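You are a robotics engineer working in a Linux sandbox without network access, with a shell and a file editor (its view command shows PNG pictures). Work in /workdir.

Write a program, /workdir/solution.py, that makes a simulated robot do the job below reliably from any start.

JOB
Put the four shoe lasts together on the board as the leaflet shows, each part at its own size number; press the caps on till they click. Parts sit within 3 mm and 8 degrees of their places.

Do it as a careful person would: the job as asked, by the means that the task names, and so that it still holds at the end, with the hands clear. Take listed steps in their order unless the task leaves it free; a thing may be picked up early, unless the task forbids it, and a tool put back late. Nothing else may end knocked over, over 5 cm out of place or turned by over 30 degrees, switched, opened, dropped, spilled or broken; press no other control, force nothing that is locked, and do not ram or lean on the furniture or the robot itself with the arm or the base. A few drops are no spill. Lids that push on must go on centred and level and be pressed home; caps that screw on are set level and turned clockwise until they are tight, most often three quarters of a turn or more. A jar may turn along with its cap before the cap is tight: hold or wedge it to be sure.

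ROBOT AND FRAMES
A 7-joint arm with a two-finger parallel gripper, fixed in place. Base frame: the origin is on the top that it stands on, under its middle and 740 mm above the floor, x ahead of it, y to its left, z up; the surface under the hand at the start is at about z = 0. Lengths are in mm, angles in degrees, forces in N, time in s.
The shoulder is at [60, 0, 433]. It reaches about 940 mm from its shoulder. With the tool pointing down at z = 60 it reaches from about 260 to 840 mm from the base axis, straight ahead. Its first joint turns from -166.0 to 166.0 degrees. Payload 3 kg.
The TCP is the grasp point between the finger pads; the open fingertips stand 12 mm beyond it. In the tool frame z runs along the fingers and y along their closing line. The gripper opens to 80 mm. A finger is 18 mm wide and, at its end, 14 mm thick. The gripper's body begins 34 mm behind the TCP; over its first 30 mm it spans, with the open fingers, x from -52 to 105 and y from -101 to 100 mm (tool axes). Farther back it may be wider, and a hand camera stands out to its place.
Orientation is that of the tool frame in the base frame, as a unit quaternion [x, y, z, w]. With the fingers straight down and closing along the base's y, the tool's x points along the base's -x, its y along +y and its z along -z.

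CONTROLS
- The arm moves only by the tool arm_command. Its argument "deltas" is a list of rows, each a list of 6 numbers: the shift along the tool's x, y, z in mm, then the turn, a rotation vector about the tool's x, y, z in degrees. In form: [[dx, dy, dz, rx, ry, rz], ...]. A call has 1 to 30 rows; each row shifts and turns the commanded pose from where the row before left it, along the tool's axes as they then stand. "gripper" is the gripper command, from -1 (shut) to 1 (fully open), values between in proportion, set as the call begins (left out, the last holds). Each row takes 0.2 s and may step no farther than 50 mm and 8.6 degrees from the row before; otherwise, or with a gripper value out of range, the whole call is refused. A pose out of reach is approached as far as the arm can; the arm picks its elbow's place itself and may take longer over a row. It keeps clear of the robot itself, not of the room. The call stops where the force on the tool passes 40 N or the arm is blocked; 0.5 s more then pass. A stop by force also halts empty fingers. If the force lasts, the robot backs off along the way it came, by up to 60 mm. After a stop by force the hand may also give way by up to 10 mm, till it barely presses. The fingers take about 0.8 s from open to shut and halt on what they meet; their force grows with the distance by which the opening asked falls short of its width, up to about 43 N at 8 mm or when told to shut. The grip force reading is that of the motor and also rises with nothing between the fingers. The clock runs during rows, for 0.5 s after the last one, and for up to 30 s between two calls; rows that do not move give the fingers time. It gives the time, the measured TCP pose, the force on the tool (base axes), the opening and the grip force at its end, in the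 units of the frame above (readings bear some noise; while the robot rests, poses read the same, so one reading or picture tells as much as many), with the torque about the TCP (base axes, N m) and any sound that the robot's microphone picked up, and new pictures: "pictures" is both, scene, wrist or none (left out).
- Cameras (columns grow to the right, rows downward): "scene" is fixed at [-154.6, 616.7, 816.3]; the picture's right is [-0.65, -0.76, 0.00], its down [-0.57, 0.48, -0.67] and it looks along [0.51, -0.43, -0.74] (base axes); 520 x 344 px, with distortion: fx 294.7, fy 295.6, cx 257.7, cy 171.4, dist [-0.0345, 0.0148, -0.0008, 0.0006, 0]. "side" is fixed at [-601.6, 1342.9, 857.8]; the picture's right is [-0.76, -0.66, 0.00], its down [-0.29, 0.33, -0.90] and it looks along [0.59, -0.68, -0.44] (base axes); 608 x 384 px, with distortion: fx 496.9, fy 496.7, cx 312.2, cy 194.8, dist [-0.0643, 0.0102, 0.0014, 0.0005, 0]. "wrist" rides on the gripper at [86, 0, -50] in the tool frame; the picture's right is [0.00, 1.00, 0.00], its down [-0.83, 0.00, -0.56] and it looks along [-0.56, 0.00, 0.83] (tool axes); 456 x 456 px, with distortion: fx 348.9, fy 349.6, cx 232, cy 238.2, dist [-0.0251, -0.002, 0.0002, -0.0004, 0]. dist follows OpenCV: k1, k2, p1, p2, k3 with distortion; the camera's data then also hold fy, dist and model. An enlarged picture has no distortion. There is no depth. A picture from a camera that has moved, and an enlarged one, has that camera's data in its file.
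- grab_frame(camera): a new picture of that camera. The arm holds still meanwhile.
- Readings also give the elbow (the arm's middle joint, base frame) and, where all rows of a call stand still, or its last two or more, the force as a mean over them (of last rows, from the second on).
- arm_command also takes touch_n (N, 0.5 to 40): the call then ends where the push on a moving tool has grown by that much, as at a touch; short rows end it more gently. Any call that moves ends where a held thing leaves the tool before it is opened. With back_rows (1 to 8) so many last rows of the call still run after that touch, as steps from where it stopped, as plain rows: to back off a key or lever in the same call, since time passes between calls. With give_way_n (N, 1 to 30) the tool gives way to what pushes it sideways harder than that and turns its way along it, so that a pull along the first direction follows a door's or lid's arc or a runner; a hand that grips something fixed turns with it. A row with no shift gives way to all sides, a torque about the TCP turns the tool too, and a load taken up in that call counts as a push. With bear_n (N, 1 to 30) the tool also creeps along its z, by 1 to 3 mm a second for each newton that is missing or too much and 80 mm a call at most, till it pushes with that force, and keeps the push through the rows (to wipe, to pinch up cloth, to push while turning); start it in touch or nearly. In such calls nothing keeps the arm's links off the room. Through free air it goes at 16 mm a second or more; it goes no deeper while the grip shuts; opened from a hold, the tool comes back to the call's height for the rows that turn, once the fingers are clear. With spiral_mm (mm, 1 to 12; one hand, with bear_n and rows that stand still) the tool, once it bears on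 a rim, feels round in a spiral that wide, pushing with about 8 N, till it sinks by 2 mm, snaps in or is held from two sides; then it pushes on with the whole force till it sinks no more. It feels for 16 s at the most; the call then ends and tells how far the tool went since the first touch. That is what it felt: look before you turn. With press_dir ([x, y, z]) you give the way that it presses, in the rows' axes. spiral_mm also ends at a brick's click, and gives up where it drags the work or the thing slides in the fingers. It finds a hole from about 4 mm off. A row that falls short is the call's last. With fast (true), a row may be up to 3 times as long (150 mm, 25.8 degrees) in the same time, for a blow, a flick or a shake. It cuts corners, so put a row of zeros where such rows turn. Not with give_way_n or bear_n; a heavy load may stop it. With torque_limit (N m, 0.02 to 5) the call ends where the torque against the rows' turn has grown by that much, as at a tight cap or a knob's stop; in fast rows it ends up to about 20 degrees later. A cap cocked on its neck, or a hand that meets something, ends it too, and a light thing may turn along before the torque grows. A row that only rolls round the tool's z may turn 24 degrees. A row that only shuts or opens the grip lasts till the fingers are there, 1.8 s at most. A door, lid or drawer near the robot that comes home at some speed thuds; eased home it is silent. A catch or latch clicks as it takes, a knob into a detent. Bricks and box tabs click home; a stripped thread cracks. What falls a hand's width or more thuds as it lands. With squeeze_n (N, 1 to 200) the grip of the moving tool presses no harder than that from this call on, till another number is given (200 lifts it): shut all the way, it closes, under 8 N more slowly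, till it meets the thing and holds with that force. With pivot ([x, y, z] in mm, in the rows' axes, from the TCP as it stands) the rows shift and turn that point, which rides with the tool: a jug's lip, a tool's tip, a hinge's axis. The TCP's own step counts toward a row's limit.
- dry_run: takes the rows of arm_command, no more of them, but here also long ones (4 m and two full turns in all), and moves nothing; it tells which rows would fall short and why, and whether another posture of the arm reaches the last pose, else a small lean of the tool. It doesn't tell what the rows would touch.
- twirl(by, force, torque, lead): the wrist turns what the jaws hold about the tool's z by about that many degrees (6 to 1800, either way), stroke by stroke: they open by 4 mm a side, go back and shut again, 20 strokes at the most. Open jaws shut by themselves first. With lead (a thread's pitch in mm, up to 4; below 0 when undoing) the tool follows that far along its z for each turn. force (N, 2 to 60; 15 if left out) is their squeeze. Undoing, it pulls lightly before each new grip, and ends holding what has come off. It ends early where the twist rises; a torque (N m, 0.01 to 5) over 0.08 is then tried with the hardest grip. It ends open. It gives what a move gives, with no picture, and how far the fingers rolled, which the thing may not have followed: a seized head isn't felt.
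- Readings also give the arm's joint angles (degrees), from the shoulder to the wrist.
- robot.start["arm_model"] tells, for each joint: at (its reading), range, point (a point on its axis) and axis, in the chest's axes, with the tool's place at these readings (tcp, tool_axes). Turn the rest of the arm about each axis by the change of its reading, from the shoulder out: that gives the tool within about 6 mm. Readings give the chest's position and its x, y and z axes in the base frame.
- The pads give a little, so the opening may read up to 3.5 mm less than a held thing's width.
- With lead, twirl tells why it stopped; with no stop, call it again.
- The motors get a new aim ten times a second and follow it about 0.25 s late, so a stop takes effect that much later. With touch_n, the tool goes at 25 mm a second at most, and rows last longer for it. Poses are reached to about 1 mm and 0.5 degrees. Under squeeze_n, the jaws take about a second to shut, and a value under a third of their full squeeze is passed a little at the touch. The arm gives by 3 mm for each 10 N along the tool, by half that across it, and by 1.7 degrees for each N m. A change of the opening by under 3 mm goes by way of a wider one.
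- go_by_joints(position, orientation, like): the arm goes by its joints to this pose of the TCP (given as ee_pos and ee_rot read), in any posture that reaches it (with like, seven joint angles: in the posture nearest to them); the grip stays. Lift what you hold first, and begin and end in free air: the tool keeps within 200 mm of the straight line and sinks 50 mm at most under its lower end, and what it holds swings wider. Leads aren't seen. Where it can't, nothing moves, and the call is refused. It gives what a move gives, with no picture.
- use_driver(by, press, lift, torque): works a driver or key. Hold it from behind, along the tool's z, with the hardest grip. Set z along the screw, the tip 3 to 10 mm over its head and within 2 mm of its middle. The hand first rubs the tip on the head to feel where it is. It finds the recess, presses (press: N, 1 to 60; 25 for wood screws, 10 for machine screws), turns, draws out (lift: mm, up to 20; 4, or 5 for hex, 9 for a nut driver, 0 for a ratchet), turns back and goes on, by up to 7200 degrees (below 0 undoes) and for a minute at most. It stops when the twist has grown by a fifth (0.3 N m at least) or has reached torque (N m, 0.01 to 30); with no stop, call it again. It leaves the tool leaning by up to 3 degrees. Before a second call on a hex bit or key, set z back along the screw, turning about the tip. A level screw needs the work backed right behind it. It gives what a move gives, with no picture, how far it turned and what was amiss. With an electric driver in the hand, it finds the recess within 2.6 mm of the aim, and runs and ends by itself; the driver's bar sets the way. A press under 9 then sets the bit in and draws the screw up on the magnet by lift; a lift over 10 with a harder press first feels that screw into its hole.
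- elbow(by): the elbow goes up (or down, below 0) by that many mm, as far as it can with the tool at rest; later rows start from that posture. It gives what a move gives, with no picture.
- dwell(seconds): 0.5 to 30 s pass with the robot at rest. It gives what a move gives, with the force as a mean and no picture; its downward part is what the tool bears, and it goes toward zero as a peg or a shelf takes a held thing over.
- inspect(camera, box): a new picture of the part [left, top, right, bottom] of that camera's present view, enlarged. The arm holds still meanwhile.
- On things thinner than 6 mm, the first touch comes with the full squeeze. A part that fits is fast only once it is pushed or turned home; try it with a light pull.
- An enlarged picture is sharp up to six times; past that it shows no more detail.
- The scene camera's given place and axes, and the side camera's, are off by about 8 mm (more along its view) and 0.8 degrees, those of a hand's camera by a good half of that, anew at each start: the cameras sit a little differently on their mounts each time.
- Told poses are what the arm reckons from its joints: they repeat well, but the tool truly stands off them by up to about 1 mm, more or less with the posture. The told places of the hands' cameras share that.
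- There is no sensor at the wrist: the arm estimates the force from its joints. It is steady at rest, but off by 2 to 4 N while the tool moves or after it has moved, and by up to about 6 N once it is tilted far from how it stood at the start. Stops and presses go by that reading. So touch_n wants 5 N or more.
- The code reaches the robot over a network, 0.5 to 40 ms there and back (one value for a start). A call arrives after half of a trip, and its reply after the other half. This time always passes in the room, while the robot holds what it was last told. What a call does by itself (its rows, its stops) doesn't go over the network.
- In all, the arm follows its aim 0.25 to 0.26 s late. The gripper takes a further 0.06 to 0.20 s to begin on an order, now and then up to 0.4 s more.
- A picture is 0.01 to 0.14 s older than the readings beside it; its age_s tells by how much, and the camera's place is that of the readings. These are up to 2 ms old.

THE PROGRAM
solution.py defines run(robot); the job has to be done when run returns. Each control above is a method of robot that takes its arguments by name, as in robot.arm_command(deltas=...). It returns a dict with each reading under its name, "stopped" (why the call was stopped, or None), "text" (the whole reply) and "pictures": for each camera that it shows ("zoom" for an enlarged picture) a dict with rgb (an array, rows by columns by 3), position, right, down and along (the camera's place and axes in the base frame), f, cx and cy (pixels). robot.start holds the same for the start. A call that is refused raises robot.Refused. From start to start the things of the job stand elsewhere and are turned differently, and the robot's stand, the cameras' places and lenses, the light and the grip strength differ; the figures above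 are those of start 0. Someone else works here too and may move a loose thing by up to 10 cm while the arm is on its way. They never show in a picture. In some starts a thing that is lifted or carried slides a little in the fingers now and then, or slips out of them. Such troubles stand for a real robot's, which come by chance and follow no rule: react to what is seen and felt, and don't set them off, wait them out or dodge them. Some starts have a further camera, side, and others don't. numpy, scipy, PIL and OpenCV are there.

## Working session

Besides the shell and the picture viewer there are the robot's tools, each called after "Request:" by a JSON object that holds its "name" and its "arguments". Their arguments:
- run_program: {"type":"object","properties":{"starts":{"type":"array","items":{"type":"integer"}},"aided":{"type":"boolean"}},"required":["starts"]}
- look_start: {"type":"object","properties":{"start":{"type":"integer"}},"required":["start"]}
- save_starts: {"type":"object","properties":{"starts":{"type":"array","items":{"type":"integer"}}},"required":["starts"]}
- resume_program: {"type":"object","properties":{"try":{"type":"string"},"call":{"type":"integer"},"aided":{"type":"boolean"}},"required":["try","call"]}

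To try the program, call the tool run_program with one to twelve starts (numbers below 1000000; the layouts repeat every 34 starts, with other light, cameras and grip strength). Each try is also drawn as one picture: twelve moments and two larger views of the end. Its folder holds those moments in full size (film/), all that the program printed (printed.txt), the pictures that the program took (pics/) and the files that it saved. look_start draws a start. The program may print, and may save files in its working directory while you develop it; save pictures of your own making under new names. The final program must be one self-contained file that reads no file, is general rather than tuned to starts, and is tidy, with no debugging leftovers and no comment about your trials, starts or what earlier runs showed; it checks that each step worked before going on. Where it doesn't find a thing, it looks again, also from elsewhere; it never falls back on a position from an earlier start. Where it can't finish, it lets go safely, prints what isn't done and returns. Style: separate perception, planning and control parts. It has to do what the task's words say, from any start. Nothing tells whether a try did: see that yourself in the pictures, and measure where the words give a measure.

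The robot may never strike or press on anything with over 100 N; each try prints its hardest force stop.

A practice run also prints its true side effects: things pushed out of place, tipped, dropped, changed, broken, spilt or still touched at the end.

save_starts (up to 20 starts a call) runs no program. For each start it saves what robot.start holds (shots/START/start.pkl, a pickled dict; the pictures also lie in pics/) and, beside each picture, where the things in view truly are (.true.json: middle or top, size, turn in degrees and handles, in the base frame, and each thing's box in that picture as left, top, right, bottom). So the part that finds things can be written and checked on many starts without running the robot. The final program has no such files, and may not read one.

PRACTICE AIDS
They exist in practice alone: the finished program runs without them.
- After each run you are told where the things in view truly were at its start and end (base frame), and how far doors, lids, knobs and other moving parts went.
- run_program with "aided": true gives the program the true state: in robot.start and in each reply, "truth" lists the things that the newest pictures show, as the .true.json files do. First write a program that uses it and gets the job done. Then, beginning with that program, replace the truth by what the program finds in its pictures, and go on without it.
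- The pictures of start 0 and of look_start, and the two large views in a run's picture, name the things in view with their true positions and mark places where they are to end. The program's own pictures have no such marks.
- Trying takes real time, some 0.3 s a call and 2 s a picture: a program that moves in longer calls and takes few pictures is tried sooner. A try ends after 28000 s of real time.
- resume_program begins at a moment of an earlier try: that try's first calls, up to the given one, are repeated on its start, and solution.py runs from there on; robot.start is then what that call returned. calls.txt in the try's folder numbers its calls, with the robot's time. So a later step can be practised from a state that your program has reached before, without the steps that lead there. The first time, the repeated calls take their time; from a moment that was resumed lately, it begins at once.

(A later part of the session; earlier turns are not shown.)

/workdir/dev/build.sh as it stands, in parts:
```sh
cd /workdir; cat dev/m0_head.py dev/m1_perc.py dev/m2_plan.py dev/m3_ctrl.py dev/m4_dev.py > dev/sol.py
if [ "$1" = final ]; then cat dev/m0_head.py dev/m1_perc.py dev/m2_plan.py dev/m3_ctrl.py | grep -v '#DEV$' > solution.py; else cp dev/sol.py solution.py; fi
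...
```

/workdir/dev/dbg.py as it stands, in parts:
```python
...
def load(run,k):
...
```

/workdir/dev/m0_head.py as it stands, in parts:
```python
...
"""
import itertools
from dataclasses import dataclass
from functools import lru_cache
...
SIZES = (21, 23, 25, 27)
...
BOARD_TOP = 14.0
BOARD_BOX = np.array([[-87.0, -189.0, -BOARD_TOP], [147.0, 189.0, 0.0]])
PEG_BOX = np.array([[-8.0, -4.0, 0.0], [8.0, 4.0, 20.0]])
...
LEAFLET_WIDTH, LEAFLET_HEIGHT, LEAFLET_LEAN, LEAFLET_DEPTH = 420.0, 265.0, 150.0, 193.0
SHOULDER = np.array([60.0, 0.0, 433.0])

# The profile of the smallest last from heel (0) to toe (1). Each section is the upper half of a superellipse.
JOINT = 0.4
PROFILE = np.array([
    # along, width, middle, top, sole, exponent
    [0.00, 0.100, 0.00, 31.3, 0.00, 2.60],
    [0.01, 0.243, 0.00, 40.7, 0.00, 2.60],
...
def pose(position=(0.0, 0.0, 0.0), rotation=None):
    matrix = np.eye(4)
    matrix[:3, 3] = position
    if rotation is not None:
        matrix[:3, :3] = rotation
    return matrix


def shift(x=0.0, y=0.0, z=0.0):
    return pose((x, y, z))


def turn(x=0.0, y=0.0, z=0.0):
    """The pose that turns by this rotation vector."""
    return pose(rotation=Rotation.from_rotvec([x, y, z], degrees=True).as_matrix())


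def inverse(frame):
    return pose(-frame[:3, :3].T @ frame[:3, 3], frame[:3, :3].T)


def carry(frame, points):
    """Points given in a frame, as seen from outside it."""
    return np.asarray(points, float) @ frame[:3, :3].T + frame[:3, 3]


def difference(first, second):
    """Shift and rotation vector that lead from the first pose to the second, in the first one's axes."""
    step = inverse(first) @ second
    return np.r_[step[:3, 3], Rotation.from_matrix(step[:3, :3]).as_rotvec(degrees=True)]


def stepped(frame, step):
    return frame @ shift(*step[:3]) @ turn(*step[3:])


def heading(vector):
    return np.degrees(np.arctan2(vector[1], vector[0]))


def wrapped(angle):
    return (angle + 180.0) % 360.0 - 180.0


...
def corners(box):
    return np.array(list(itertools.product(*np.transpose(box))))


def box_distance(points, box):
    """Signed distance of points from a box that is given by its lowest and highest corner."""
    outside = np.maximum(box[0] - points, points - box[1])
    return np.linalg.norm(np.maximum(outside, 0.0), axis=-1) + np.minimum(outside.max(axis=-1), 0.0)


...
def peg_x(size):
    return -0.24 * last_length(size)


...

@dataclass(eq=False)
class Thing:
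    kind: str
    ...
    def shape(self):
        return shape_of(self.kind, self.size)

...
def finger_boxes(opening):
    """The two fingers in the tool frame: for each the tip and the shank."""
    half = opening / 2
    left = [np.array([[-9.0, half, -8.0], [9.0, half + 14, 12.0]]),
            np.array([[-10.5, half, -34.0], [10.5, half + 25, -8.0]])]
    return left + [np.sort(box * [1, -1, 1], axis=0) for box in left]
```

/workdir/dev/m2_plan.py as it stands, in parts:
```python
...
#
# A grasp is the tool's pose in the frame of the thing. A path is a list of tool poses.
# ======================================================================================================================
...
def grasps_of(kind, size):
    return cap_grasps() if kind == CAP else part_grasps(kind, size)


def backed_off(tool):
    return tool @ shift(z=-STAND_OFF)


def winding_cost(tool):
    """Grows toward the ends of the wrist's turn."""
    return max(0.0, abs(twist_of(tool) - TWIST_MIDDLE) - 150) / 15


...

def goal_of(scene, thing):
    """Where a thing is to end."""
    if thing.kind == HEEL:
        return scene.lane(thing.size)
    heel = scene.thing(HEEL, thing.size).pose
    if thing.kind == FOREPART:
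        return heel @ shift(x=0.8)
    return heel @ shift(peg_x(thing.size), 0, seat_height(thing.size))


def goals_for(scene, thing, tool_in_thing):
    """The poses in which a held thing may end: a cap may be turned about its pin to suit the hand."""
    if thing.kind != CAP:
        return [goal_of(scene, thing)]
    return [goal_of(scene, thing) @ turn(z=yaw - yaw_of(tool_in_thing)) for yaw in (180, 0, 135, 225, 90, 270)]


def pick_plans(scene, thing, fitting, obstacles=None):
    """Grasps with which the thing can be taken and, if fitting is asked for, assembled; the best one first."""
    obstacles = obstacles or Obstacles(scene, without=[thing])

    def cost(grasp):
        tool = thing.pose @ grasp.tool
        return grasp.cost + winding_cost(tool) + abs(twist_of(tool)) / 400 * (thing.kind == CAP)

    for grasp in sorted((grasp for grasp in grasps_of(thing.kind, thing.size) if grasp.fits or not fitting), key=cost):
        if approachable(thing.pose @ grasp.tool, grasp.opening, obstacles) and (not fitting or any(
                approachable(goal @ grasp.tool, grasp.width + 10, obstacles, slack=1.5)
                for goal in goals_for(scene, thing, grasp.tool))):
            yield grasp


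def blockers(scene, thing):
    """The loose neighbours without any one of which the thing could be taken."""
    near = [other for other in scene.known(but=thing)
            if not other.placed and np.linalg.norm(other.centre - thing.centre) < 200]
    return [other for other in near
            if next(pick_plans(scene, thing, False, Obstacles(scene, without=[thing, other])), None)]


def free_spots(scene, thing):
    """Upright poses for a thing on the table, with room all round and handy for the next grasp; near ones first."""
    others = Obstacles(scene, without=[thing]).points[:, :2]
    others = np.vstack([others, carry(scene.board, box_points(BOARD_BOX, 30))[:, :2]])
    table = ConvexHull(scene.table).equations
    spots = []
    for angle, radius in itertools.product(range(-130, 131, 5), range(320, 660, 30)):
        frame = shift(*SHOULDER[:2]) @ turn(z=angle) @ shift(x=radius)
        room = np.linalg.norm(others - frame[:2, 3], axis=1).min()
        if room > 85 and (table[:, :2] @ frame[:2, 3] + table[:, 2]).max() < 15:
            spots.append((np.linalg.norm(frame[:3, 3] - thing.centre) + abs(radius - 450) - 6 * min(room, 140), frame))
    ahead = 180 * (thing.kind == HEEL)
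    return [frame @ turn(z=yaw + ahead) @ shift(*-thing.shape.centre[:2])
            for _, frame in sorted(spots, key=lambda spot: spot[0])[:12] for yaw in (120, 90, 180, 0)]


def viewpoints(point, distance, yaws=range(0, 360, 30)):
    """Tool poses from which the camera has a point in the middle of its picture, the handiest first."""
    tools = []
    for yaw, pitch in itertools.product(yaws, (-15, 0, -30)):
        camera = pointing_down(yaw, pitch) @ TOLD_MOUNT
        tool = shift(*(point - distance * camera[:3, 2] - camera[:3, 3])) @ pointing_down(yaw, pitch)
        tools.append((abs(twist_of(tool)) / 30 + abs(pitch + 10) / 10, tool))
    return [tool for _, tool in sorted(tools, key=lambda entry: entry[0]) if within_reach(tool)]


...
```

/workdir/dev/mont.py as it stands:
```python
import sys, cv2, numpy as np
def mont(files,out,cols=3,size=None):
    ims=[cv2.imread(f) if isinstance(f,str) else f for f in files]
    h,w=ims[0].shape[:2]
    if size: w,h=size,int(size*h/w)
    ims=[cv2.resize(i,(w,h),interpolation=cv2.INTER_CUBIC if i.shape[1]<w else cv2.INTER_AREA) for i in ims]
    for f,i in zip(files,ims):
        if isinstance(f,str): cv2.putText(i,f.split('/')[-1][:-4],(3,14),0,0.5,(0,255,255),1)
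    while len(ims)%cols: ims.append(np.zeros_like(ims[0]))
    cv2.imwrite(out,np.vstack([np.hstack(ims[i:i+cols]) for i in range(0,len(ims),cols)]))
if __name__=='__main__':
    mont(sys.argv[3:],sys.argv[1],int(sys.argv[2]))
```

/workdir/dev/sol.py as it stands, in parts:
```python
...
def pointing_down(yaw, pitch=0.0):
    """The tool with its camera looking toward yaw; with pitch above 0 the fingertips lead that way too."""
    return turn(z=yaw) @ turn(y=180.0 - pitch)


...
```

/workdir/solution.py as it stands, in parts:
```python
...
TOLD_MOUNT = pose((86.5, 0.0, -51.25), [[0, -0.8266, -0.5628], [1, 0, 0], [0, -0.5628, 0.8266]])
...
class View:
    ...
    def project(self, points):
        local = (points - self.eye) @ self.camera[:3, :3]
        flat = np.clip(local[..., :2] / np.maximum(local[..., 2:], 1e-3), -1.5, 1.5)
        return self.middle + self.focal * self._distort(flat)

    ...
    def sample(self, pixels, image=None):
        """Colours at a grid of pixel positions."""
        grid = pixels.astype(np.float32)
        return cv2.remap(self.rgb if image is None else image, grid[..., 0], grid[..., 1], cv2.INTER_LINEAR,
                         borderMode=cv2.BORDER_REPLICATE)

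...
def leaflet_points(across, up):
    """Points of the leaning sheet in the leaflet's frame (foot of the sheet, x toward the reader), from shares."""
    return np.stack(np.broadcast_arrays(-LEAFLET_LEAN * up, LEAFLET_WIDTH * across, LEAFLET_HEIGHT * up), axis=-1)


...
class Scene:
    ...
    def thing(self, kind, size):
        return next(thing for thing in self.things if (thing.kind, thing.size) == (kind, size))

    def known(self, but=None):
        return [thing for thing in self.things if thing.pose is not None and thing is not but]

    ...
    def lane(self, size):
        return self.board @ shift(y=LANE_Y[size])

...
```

```bash
cd /workdir && cat > dev/kin.py <<'E'
UPPER_ARM, FOREARM, ELBOW_OFFSET, WRIST_OFFSET, HAND_LENGTH = 316.0, 384.0, 82.5, 88.0, 207.0
JOINT_RANGE = np.array([[-164, 164], [-99, 99], [-164, 164], [6, 174], [-164, 164], [-33, 179], [-209, 119]], float)


def arm_frames(joints):
    """Poses of the elbow and the wrist (z along the forearm), the flange before its joint, and the tool."""
    q1, q2, q3, q4, q5, q6, q7 = joints
    elbow = shift(*SHOULDER) @ turn(z=q1) @ turn(y=q2) @ turn(z=q3) @ shift(ELBOW_OFFSET, 0, UPPER_ARM) @ turn(y=q4)
    wrist = elbow @ shift(-ELBOW_OFFSET, 0, FOREARM) @ turn(z=q5)
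    flange = wrist @ turn(y=q6) @ shift(-WRIST_OFFSET, 0, HAND_LENGTH)
    return elbow, wrist, flange, flange @ turn(z=q7)


def angle_about(axis, first, second):
    return np.degrees(np.arctan2((np.cross(first, second) * axis).sum(-1), (first * second).sum(-1)))


def postures(tool):
    """Joint angles with which the arm reaches a pose, found for each angle of the last joint in turn."""
    q7 = np.tile(np.arange(*JOINT_RANGE[6], 1.5), 2)[:, None]
    branch = np.repeat([1, -1], len(q7) // 2)[:, None]
    along = tool[:3, 2]
    inward = np.cos(np.radians(q7)) * tool[:3, 0] - np.sin(np.radians(q7)) * tool[:3, 1]
    wrist = tool[:3, 3] - HAND_LENGTH * along + WRIST_OFFSET * inward - SHOULDER
    upper, lower = np.hypot(UPPER_ARM, ELBOW_OFFSET), np.hypot(FOREARM, ELBOW_OFFSET)
    with np.errstate(invalid="ignore"):
        q4 = np.arccos(((wrist ** 2).sum(1, keepdims=True) - upper ** 2 - lower ** 2) / (2 * upper * lower))
        q4 += np.arctan2(ELBOW_OFFSET, UPPER_ARM) + np.arctan2(ELBOW_OFFSET, FOREARM)
        ahead = UPPER_ARM * np.cos(q4) + ELBOW_OFFSET * np.sin(q4) + FOREARM
        aside = ELBOW_OFFSET * (np.cos(q4) - 1) - UPPER_ARM * np.sin(q4)
        down, out = wrist @ along[:, None], -(wrist * inward).sum(1, keepdims=True)
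        q6 = np.arctan2(out, down) - branch * np.arccos(ahead / np.hypot(out, down))
    forearm = np.cos(q6) * along - np.sin(q6) * inward
    normal = (wrist - ahead * forearm) / aside
    hinge, arm = np.cross(forearm, normal), np.cos(q4) * forearm - np.sin(q4) * normal
    q5 = angle_about(forearm, hinge, np.cross(along, inward))
    found = []
    for side in (1, -1):
        q1 = np.arctan2(side * arm[:, 1], side * arm[:, 0])
        q3 = angle_about(arm, np.c_[-np.sin(q1), np.cos(q1), 0 * q1], hinge)
        q1, q2, bend, tilt = np.degrees([q1, side * np.arccos(arm[:, 2]), q4[:, 0], q6[:, 0]])
        found.append(np.c_[q1, q2, q3, bend, q5, 70 + wrapped(tilt - 70), q7])
    found = np.vstack(found)
    return found[((found > JOINT_RANGE[:, 0]) & (found < JOINT_RANGE[:, 1])).all(axis=1)]
E
cat > /tmp/a.py <<'E'
import sys; sys.path.insert(0,'dev')
from dbg import *
exec(open('dev/kin.py').read())
for s in (0,1,6):
    d=pickle.load(open(f'shots/{s}/start.pkl','rb'))
    T=pose(d['ee_pos'],Rotation.from_quat(d['ee_rot']).as_matrix())
    print(difference(arm_frames(d['joint angles'])[3],T), arm_frames(d['joint angles'])[0][:3,3], d['elbow'])
    t=time.time(); Q=postures(T); print(len(Q),time.time()-t, Q[np.abs(Q-d['joint angles']).max(1).argmin()],d['joint angles'], max(np.abs(difference(arm_frames(q)[3],T)).max() for q in Q))
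for r,z in [(330,100),(264,130),(230,110),(200,110),(170,110),(140,110),(140,30),(100,30),(100,130)]:
    T=shift(60+r,0,z)@pointing_down(180)
    Q=postures(T); m=np.minimum(Q-JOINT_RANGE[:,0],JOINT_RANGE[:,1]-Q).min(1) if len(Q) else []
    Q=Q[m>3] if len(Q) else Q
    print(r,z,len(Q), Q[(np.abs(Q[:,2])+np.abs(Q[:,4])).argmin()] if len(Q) else None)
E
python /tmp/a.py
```

```text
[ 0.26  0.11  0.35 -0.08  0.05 -0.01] [ 89.64 -47.24 754.8 ] [89.9, -47.0, 755.0]
127 0.0010151863098144531 [-52.4   -4.78  -5.57 145.48  -0.73  39.27 -57.5 ] [-57.9, -4.8, 0.0, 145.5, 0.0, 39.2, -58.0] 7.389644451905042e-13
[-0.11  0.25 -0.65  0.03  0.02 -0.08] [101.51 -20.28 756.31] [101.1, -20.1, 756.0]
134 0.0007519721984863281 [-25.03  -6.59  -1.15 149.68  -0.22  36.91 -26.  ] [-26.4, -6.5, 0.2, 149.7, 0.1, 36.8, -26.2] 9.094947017729282e-13
[ 0.43 -0.49 -0.23 -0.    0.   -0.  ] [ 85.63 -38.43 756.31] [86.1, -38.1, 756.1]
126 0.0007619857788085938 [-53.22  -6.51  -3.16 142.06  -0.51  44.44 -56.  ] [-56.3, -6.5, 0.0, 142.1, 0.0, 44.4, -56.3] 1.6484591469634324e-12
330 100 188 [   0.01   21.53    0.15  163.38    0.65   -4.92 -180.5 ]
264 130 171 [   6.9    13.17  -22.21  170.7   -59.41   -5.75 -135.5 ]
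230 110 162 [ -20.39   20.08    1.57  160.29 -123.41    0.65  -75.5 ]
200 110 134 [ -28.76   19.42    8.6   163.4  -132.58    3.87  -68.  ]
170 110 95 [ 34.38  18.93 -13.01 166.69 140.86   6.65  61.  ]
140 110 41 [ -38.09   18.54   15.53  170.1  -148.49    9.37  -54.5 ]
140 30 180 [ 47.14  42.04 -17.49 162.15 152.11  25.49  59.5 ]
100 30 106 [ -51.98   43.88   15.62  166.47 -158.76   31.02  -59.  ]
100 130 0 None
```

```bash
cd /workdir && cp solution.py /tmp/solution_keep.py && cat dev/m0_head.py dev/kin.py > solution.py && cat >> solution.py <<'E'

def pointing_down(yaw, pitch=0.0):
    return turn(z=yaw) @ turn(y=180.0 - pitch)
def best(T, f=None):
    Q=postures(T); m=np.minimum(Q-JOINT_RANGE[:,0],JOINT_RANGE[:,1]-Q)
    c=(Q[:,2]/60)**2+(Q[:,4]/90)**2+((np.maximum(0,12-m)/6)**2).sum(1)
    if f: c=c+f(Q)
    return Q[c.argmin()]
def run(robot):
    np.set_printoptions(suppress=True,linewidth=200,precision=1)
    st={'r':robot.start}
    def go(T,q,tag):
        r0=st['r']
        try:
            r=robot.go_by_joints(position=T[:3,3].tolist(),orientation=Rotation.from_matrix(T[:3,:3]).as_quat().tolist(),like=q.tolist())
        except robot.Refused as e:
            print(tag,'REFUSED',str(e)[:300]); return
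        P=pose(r['ee_pos'],Rotation.from_quat(r['ee_rot']).as_matrix())
        q0=np.array(r0['joint angles']); dq=np.array(r['joint angles'])-q0
        pts=np.array([arm_frames(q0+dq*s)[3][:3,3] for s in np.linspace(0,1,30)])
        ln=pts[0]+np.linspace(0,1,200)[:,None]*(pts[-1]-pts[0])
        dev=np.linalg.norm(pts[:,None]-ln,axis=2).min(1).max()
        print(tag,'dt',round(r['time']-r0['time'],2),'maxdq',np.abs(dq).max().round(),'len',np.linalg.norm(np.diff(pts,axis=0),axis=1).sum().round(),'dev',dev.round(),'sink',(min(pts[0,2],pts[-1,2])-pts[:,2].min()).round(),'qerr',np.array(r['joint angles'])-q,'err',difference(T,P),r['stopped'])
        if tag=='a': print(r['text'])
        st['r']=r
    def at(b,r,z,tw,p=0): return shift(*SHOULDER[:2],z)@turn(z=b)@shift(x=r)@pointing_down(tw,p)
    for tag,T in [('a',at(-50,400,420,0)),('b',at(-20,400,420,0)),('c',at(40,400,420,0)),('d',at(100,400,420,0)),('e',at(-100,400,420,0)),('f',at(-100,400,420,180)),('g',at(-100,400,420,-100)),('h',at(-100,400,420,200)),('i',at(0,300,250,180)),('j',at(0,230,170,180))]:
        go(T,best(T),tag)
    T=at(0,230,170,180)
    print(st['r']['joint angles']); print(robot.dry_run(deltas=[[0,0,30,0,0,0]]*4)['text'])
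    go(T,best(T,lambda Q:100*(Q[:,4]<30)),'k'); print(st['r']['joint angles']);print(robot.dry_run(deltas=[[0,0,30,0,0,0]]*4)['text'])
    for r_ in (200,170,140):
        T=at(0,r_,130,180); go(T,best(T),'near%d'%r_); print(st['r']['joint angles']);print(robot.dry_run(deltas=[[0,0,30,0,0,0]]*3)['text'][-200:])
    T=at(0,400,420,0); go(T,best(T),'z')
E

```

```text
(no output)
```

Request:
{"name": "run_program", "arguments": {"starts": [6], "aided": true}}

```text
start 6: the program ran to its end; ended at 56 s after 20 calls; force stops 0; side effects: none; picture: runs/013_start6/film.png
truly, at the start (base frame, mm): heel block middle [189.0, -335.0, 30.0], turned -95.0 degrees; last forepart middle [455.0, 173.0, 25.0], turned -108.0 degrees; heel block middle [294.0, 163.0, 32.0], turned -98.0 degrees; last forepart middle [389.0, -498.0, 27.0], turned -88.0 degrees; heel block middle [78.0, -487.0, 33.0], turned -133.0 degrees; last forepart middle [514.0, 387.0, 28.0], turned 62.0 degrees; heel block middle [264.0, 390.0, 35.0], turned -36.0 degrees; last forepart middle [386.0, -387.0, 30.0], turned 29.0 degrees; size cap middle [195.0, -436.0, 6.0], turned -74.0 degrees; size cap middle [571.0, -482.0, 6.0], turned 108.0 degrees; size cap middle [450.0, 279.0, 6.0], turned 34.0 degrees; leaflet middle [586.0, -166.0, 133.0], turned -94.0 degrees
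truly, at the end (base frame, mm): heel block middle [189.0, -335.0, 30.0], turned -95.0 degrees; last forepart middle [455.0, 173.0, 25.0], turned -108.0 degrees; heel block middle [294.0, 163.0, 32.0], turned -98.0 degrees; last forepart middle [389.0, -498.0, 27.0], turned -88.0 degrees; heel block middle [78.0, -487.0, 33.0], turned -133.0 degrees; last forepart middle [514.0, 387.0, 28.0], turned 62.0 degrees; heel block middle [264.0, 390.0, 35.0], turned -36.0 degrees; last forepart middle [386.0, -387.0, 30.0], turned 29.0 degrees; size cap middle [195.0, -436.0, 6.0], turned -74.0 degrees; size cap middle [571.0, -482.0, 6.0], turned 108.0 degrees; size cap middle [450.0, 279.0, 6.0], turned 34.0 degrees; leaflet middle [586.0, -166.0, 133.0], turned -94.0 degrees
xdq 56.0 len 118.0 dev 5.0 sink 0.0 qerr [-0.5 -0.   0.5 -0.1  0.4  0.1 -0.1] err [-0.2  0.4 -0.4 -0.1  0.   0.2] None
time: 2.0
ee_pos: [317.6, -306.3, 420.4]
ee_rot: [0.424, 0.906, 0.001, 0.0]
contact_force: [1.2, -1.6, 1.6]
wrist_torque: [0.24, 0.14, 0.02]
width: 80.1
gripper_force: 0.0
joint angles: [-51.8, -25.2, 1.7, 146.1, 1.0, 59.1, -0.6]
elbow: [25.1, 47.8, 754.0]
chest position: [0.0, -0.1, 432.8]
chest axes: [[1.0, 0.0, 0.0], [0.0, 1.0, 0.0], [0.0, 0.0, 1.0]]
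b dt 1.6 maxdq 31.0 len 209.0 dev 14.0 sink 0.0 qerr [ 0.3 -0.  -0.2  0.  -0.1  0.   0.3] err [-0.1 -0.1 -0.2  0.   0.   0.2] None
c dt 2.4 maxdq 60.0 len 419.0 dev 54.0 sink 0.0 qerr [-0.2 -0.   0.4  0.  -0.1 -0.1  0. ] err [-0.3  0.7  0.   0.1 -0.1 -0.1] None
d dt 2.4 maxdq 58.0 len 418.0 dev 53.0 sink 0.0 qerr [-2.7 -0.1  2.6  0.1  1.2 -0.1 -0.9] err [-0.2  0.5  0.1  0.1 -0.1  0. ] None
e dt 6.2 maxdq 194.0 len 1394.0 dev 468.0 sink 0.0 qerr [ 3.  -0.  -2.9  0.  -1.2  0.1  0.9] err [ 0.3 -0.4 -0.4 -0.2 -0.1 -0.1] None
f dt 5.0 maxdq 181.0 len 1.0 dev 0.0 sink 0.0 qerr [ 0.2 -0.  -0.1  0.1 -0.2 -0.2  0.3] err [-0.2  0.1  0.1 -0.1  0.1  0.1] None
g dt 7.3 maxdq 280.0 len 1.0 dev 0.0 sink 0.0 qerr [ 0.4  0.1 -0.3 -0.1 -0.5  0.   0. ] err [-0.4  0.   0.5  0.1 -0.2 -0.3] None
h dt 7.6 maxdq 295.0 len 2.0 dev 1.0 sink 0.0 qerr [ 4.9 -0.4 -4.6  0.1 -2.3  0.   2. ] err [-0.2 -0.4  0.1 -0.   0.2  0.2] None
i REFUSED it found no way there; nothing moved
j dt 6.7 maxdq 254.0 len 829.0 dev 263.0 sink 0.0 qerr [ 0.4 -0.1 -0.3 -0.1  0.2  0.  -0.1] err [ 0.4 -0.3 -0.3 -0.1  0.   0.1] None
[-44.5, 14.9, 58.4, 160.2, 132.3, -17.3, 59.4]
every row is in reach
k dt 0.8 maxdq 0.0 len 0.0 dev 0.0 sink 0.0 qerr [ 0.3 -0.1 -0.3 -0.1  0.2  0.  -0.2] err [ 0.5 -0.3 -0.2 -0.   0.  -0. ] None
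[-44.6, 14.9, 58.4, 160.2, 132.3, -17.3, 59.3]
every row is in reach
near200 dt 2.3 maxdq 55.0 len 51.0 dev 4.0 sink 0.0 qerr [-1.7  0.2  1.5 -0.3  0.3 -0.6 -0.3] err [ 0.2 -0.5  0.  -0.1 -0.2  0.1] None
[10.6, 14.6, 7.6, 164.0, 132.9, -2.6, 65.2]
every row is in reach
near170 dt 7.3 maxdq 283.0 len 389.0 dev 144.0 sink 0.0 qerr [ 0.3  0.  -0.4  0.1  0.9 -0.  -0.9] err [-0.4 -0.5  0.1 -0.1 -0.1 -0. ] None
[-13.1, 13.8, -1.6, 165.8, -149.7, -0.6, -44.9]
every row is in reach
near140 REFUSED it found no way there; nothing moved
[-13.1, 13.8, -1.6, 165.8, -149.7, -0.6, -44.9]
every row is in reach
z dt 4.3 maxdq 150.0 len 495.0 dev 130.0 sink 0.0 qerr [ 1.8 -0.  -1.7  0.1 -0.8 -0.2  0.4] err [-0.4 -0.2 -0.1 -0.1 -0.2 -0.2] None
```

```bash
cd /workdir && cp /tmp/solution_keep.py solution.py && mkdir -p dev/old && cp dev/m?_*.py dev/old/ && python - <<'E'
import re
p='dev/m0_head.py'; s=open(p).read()
s=s.replace('''SHOULDER = np.array([60.0, 0.0, 433.0])
''','''SHOULDER = np.array([60.0, 0.0, 433.0])
UPPER_ARM, FOREARM, ELBOW_OFFSET, WRIST_OFFSET, HAND_LENGTH = 316.0, 384.0, 82.5, 88.0, 207.0
JOINT_RANGE = np.array([[-164, 164], [-99, 99], [-164, 164], [6, 174], [-164, 164], [-33, 179], [-209, 119]], float)
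STAND_BOX = np.array([[-200.0, -135.0, 70.0], [140.0, 215.0, 100.0]])
POST_BOX = np.array([[-190.0, 145.0, 100.0], [-140.0, 195.0, 800.0]])
TRUNK_BOX = np.array([[0.0, -60.0, 100.0], [120.0, 60.0, 480.0]])
''')
s+='''

def arm_frames(joints):
    """Poses of the forearm's end, of the link that bears the hand, and of the tool."""
    q1, q2, q3, q4, q5, q6, q7 = joints
    elbow = shift(*SHOULDER) @ turn(z=q1) @ turn(y=q2) @ turn(z=q3) @ shift(ELBOW_OFFSET, 0, UPPER_ARM) @ turn(y=q4)
    forearm = elbow @ shift(-ELBOW_OFFSET, 0, FOREARM) @ turn(z=q5)
    wrist = forearm @ turn(y=q6) @ shift(-WRIST_OFFSET, 0, HAND_LENGTH)
    return forearm, wrist, wrist @ turn(z=q7)


def tool_of(joints):
    return arm_frames(joints)[-1]


def angle_about(axis, first, second):
    return np.arctan2((np.cross(first, second) * axis).sum(axis=-1), (first * second).sum(axis=-1))


def postures(tool):
    """Joint angles that give this pose: two rows for each angle of the last joint, with NaN where there are none."""
    q7 = np.tile(np.radians(np.arange(*JOINT_RANGE[6], 1.5)), 2)[:, None]
    branch = np.repeat([1, -1], len(q7) // 2)[:, None]
    along, inward = tool[:3, 2], np.cos(q7) * tool[:3, 0] - np.sin(q7) * tool[:3, 1]
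    reach = tool[:3, 3] - HAND_LENGTH * along + WRIST_OFFSET * inward - SHOULDER
    upper, lower = np.hypot(UPPER_ARM, ELBOW_OFFSET), np.hypot(FOREARM, ELBOW_OFFSET)
    with np.errstate(invalid="ignore"):
        q4 = np.arccos(((reach ** 2).sum(axis=1, keepdims=True) - upper ** 2 - lower ** 2) / (2 * upper * lower))
        q4 += np.arctan2(ELBOW_OFFSET, UPPER_ARM) + np.arctan2(ELBOW_OFFSET, FOREARM)
        ahead = UPPER_ARM * np.cos(q4) + ELBOW_OFFSET * np.sin(q4) + FOREARM
        aside = ELBOW_OFFSET * (np.cos(q4) - 1) - UPPER_ARM * np.sin(q4)
        down, out = reach @ along[:, None], -(reach * inward).sum(axis=1, keepdims=True)
        q6 = np.arctan2(out, down) - branch * np.arccos(ahead / np.hypot(out, down))
    forearm = np.cos(q6) * along - np.sin(q6) * inward
    normal = (reach - ahead * forearm) / aside
    hinge, upper_arm = np.cross(forearm, normal), np.cos(q4) * forearm - np.sin(q4) * normal
    forward = np.sign(np.cross(upper_arm, hinge)[:, 2])
    q1, q2 = np.arctan2(forward * upper_arm[:, 1], forward * upper_arm[:, 0]), forward * np.arccos(upper_arm[:, 2])
    q3 = angle_about(upper_arm, np.c_[-np.sin(q1), np.cos(q1), 0 * q1], hinge)
    q5 = angle_about(forearm, hinge, np.cross(along, inward))
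    middle = JOINT_RANGE.mean(axis=1)
    return middle + wrapped(np.degrees(np.c_[q1, q2, q3, q4, q5, q6, q7]) - middle)
'''
open(p,'w').write(s)

p='dev/m2_plan.py'; s=open(p).read()
a=s.index('# A grasp is the tool'); b=s.index('@dataclass\nclass Grasp')
s=s[:a]+'''# A grasp is the tool's pose in the frame of the thing. A way is a list of tool poses with straight moves between them,
# a route a list of postures with moves by the joints between them.
# ======================================================================================================================

OPEN = 80.0
STAND_OFF = 100.0
HAND_BOXES = [np.array(box, float) for box in (
    [[-21, -101, -150], [21, 101, -34]],    # palm, with the handle and the cable behind it
    [[-52, -18, -82], [-21, 18, -43]],      # block on the palm
    [[72, -13, -85], [110, 13, -50]],       # camera
    [[21, -13, -99], [82, 13, -68]],        # its stalk
    [[-48, -48, -290], [48, 48, -100]])]    # flange
FOREARM_BOX = np.array([[-55.0, -110.0, -265.0], [55.0, 110.0, 53.0]])
WRIST_BOX = np.array([[0.0, -56.0, -290.0], [136.0, 56.0, -155.0]])


def pointing_down(yaw, pitch=0.0):
    """The tool with its camera looking toward yaw; with pitch above 0 the fingertips lead that way too."""
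    return turn(z=yaw) @ turn(y=180.0 - pitch)


def yaw_of(tool):
    return heading(tool[:3, 1]) - 90.0


def around_shoulder(bearing, radius, height=0.0):
    """A pose at this distance from the first joint's axis, with its x pointing away from it."""
    return shift(*SHOULDER[:2], height) @ turn(z=bearing) @ shift(x=radius)


def box_points(box, spacing):
    counts = np.ceil(np.ptp(box, axis=0) / spacing).astype(int) + 1
    return np.array(list(itertools.product(*(np.linspace(*ends, n) for ends, n in zip(box.T, counts)))))


def line(start, goal, count):
    """The poses of a straight move, without its start."""
    step = difference(start, goal)
    return [stepped(start, step * share) for share in np.linspace(0, 1, count + 1)[1:]]


class Obstacles:
    """All that the arm and its load must keep clear of, as points with a margin each."""

    def __init__(self, scene, without=(), margin=3.0):
        sheet = leaflet_points(np.linspace(-0.5, 0.5, 29)[:, None], np.linspace(0, 1, 21)).reshape(-1, 3)
        strut = box_points(np.array([[-LEAFLET_DEPTH, -20.0, 0.0], [-LEAFLET_LEAN + 30, 20.0, 200.0]]), 20)
        groups = [(carry(scene.leaflet, np.vstack([sheet, strut])), 18.0), (box_points(STAND_BOX, 15), 7.0),
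                  (box_points(POST_BOX, 25), 20.0), (box_points(TRUNK_BOX, 24), 5.0)]
        groups += [(carry(scene.lane(size) @ shift(x=peg_x(size)), corners(PEG_BOX)), margin) for size in SIZES]
        groups += [(carry(thing.pose, thing.shape.points), margin) for thing in scene.known() if thing not in without]
        self.points = np.vstack([points for points, _ in groups])
        self.margins = np.concatenate([np.full(len(points), room) for points, room in groups])
        self.to_board = inverse(scene.board)
        self.wall = carry(self.to_board @ scene.leaflet, [-LEAFLET_DEPTH, 0.0, 0.0])[0]
        self.tree = KDTree(self.points)

    def _gap(self, frame, box):
        near = self.tree.query_ball_point(carry(frame, box.mean(axis=0)), np.linalg.norm(box[1] - box[0]) / 2 + 30)
        distances = box_distance(carry(inverse(frame), self.points[near]), box) - self.margins[near]
        outline = carry(self.to_board @ frame, corners(box))
        return min(distances.min(initial=10.0), outline[:, 0].min() - self.wall - 12.0,
                   outline[:, 2].min() + BOARD_TOP - 1.0, box_distance(outline, BOARD_BOX).min() - 1.0)

    def hand_room(self, tool, opening):
        """The least room (mm) beyond the margins that the hand has."""
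        return min(self._gap(tool, box) for box in finger_boxes(opening) + HAND_BOXES)

    def wrist_room(self, joints):
        return min(map(self._gap, arm_frames(joints), (FOREARM_BOX, WRIST_BOX)))

    def room(self, joints, opening, load=None):
        """The same for hand, wrist and load, which is a held thing's pose in the tool frame and its box."""
        tool = tool_of(joints)
        load_room = self._gap(tool @ load[0], load[1]) - 10.0 * (tool @ load[0])[2, 3] ** 0 if False else 10.0
        if load:
            load_room = self._gap(tool @ load[0], load[1])
        return min(self.hand_room(tool, opening), self.wrist_room(joints), load_room)


def strain(joints):
    """How awkward a posture is, by its swung elbow, its wound wrist and the joints near their ends."""
    margin = np.minimum(joints - JOINT_RANGE[:, 0], JOINT_RANGE[:, 1] - joints)
    cost = (joints[..., 2] / 60) ** 2 + (joints[..., 4] / 100) ** 2 + ((np.maximum(0, 10 - margin) / 6) ** 2).sum(-1)
    return np.where((margin > 1.5).all(axis=-1), cost, np.inf)


def postures_for(way, obstacles=None, near=None):
    """Pairs of cost and posture from which the arm can follow a way: one for each side of the wrist, the best first."""
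    options = np.array([postures(tool) for tool in way])
    cost = strain(options).max(axis=0)
    if near is not None:
        cost += np.nan_to_num(((options[0] - near) / 40) ** 2).sum(axis=1)
    sides = np.digitize(options[0, :, 4], (-60, 60))
    rows = sorted({np.where(sides == side, cost, np.inf).argmin() for side in range(3)}, key=lambda row: cost[row])
    return [(cost[row], options[0, row]) for row in rows if np.isfinite(cost[row])
            and (obstacles is None or min(map(obstacles.wrist_room, options[:, row])) >= 0)]


def raised(joints, height, radii):
    """A posture like this one with the tool at least that high and between these radii; None if there is none."""
    tool = tool_of(joints)
    offset = tool[:2, 3] - SHOULDER[:2]
    radius = np.linalg.norm(offset)
    lift = np.r_[offset * (np.clip(radius, *radii) / radius - 1), max(0.0, height - tool[2, 3])]
    if np.linalg.norm(lift) < 5:
        return joints
    return next((posture for _, posture in postures_for([shift(*lift) @ tool], near=joints)), None)


def cut_up(route, steps):
    """The postures along a route, without its start, so close that no joint turns by more than its step."""
    return [posture for one, other in itertools.pairwise(route)
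            for posture in np.linspace(one, other, int(np.ceil(np.abs((other - one) / steps).max())) + 1)[1:]]


def find_route(start, goal, obstacles, opening, load=None, lowest=0):
    """The most direct route between two postures that has room all the way; None if there is none."""
    needed = min(0.0, *(obstacles.room(joints, opening, load) for joints in (start, goal))) - 1.0
    heights = [height for height in (0, 170, 230, 310, 390) if height >= lowest]
    for height, radii in itertools.product(heights, ((0, 900), (330, 900), (330, 500), (330, 380))):
        route = [start, raised(start, height, radii), raised(goal, height, radii), goal]
        if all(posture is not None for posture in route) and all(
                obstacles.room(joints, opening, load) >= needed for joints in cut_up(route, [3, 3, 3, 3, 7, 7, 10])):
            return route
    return None


'''+s[b:]
s=s.replace('''        load_room = self._gap(tool @ load[0], load[1]) - 10.0 * (tool @ load[0])[2, 3] ** 0 if False else 10.0
        if load:
            load_room = self._gap(tool @ load[0], load[1])
''','''        load_room = self._gap(tool @ load[0], load[1]) if load else np.inf
''')
a=s.index('def winding_cost'); b=s.index('def goal_of')
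s=s[:a]+'''def approach(tool):
    """The way straight in to a pose from its stand-off."""
    return [backed_off(tool)] + line(backed_off(tool), tool, 4)


def approach_cost(tool, opening, obstacles, slack=0.0):
    """The strain of going straight in to a pose; infinite where the hand has no room or the arm does not reach."""
    way = approach(tool)
    if any(obstacles.hand_room(step, opening) < -slack for step in way[::-1]):
        return np.inf
    return min((cost for cost, _ in postures_for(way[::2], obstacles)), default=np.inf)


'''+s[b:]
a=s.index('def pick_plans'); b=s.index('def blockers')
s=s[:a]+'''def best_first(options, extra_cost):
    """The options of (cost, option) pairs by their cost plus an extra one, which is only worked out when needed."""
    queue = [(cost, number, False, option) for number, (cost, option) in enumerate(options)]
    heapq.heapify(queue)
    while queue:
        cost, number, complete, option = heapq.heappop(queue)
        if complete:
            yield option
        elif np.isfinite(cost := cost + extra_cost(option)):
            heapq.heappush(queue, (cost, number, True, option))


def pick_plans(scene, thing, fitting, obstacles=None):
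    """Grasps with which the thing can be taken and, if fitting is asked for, assembled; the best one first."""
    obstacles = obstacles or Obstacles(scene, without=[thing])

    def effort(grasp):
        cost = approach_cost(thing.pose @ grasp.tool, grasp.opening, obstacles)
        if fitting and np.isfinite(cost):
            costs = (approach_cost(goal @ grasp.tool, grasp.width + 10, obstacles, slack=1.5)
                     for goal in goals_for(scene, thing, grasp.tool))
            cost += next(filter(np.isfinite, costs), np.inf)
        return cost / 3

    grasps = [grasp for grasp in grasps_of(thing.kind, thing.size) if grasp.fits or not fitting]
    return best_first([(grasp.cost, grasp) for grasp in grasps], effort)


'''+s[b:]
s=s.replace('''        frame = shift(*SHOULDER[:2]) @ turn(z=angle) @ shift(x=radius)
''','''        frame = around_shoulder(angle, radius)
''')
a=s.index('def viewpoints')
s=s[:a]+'''def viewpoints(point, distance, yaws, obstacles):
    """Tool poses from which the camera has a point in the middle of its picture, the handiest first."""
    tools = []
    for yaw, pitch in itertools.product(yaws, (-15, 0, -30)):
        camera = pointing_down(yaw, pitch) @ TOLD_MOUNT
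        tool = shift(*(point - distance * camera[:3, 2] - camera[:3, 3])) @ pointing_down(yaw, pitch)
        tools.append((abs(pitch + 10) / 10 + abs(wrapped(yaw - yaws[0])) / 60, tool))

    def effort(tool):
        if obstacles.hand_room(tool, OPEN) < 0:
            return np.inf
        return min((cost for cost, _ in postures_for([tool], obstacles)), default=np.inf)

    return best_first(tools, effort)
'''
open(p,'w').write(s)
p='dev/m0_head.py'; s=open(p).read()
s=s.replace('import itertools\n','import heapq\nimport itertools\n')
open(p,'w').write(s)
E
cat > /tmp/a.py <<'E'
import sys; sys.path.insert(0,'dev')
from dbg import *
v,sc,h=load('012_start11',10); V=[load('012_start11',k)[0] for k in (7,8,9)]
ims=[]
for v in V:
    xs=np.arange(-100,160,.5); ys=np.arange(-200,200,.5)
    g=np.stack(np.broadcast_arrays(xs[:,None],ys[None],3.0),-1)
    ims.append(v.sample(v.project(carry(sc.board,g))).clip(0,255).astype(np.uint8)[...,::-1].copy())
for im in ims:
    for x in (-75,135):
        for y in (-177,177): cv2.circle(im,(int((y+200)*2),int((x+100)*2)),18,(0,0,255),1)
mont(ims,'pics/a.png',2)
E
python /tmp/a.py
```

```text
(no output)
```

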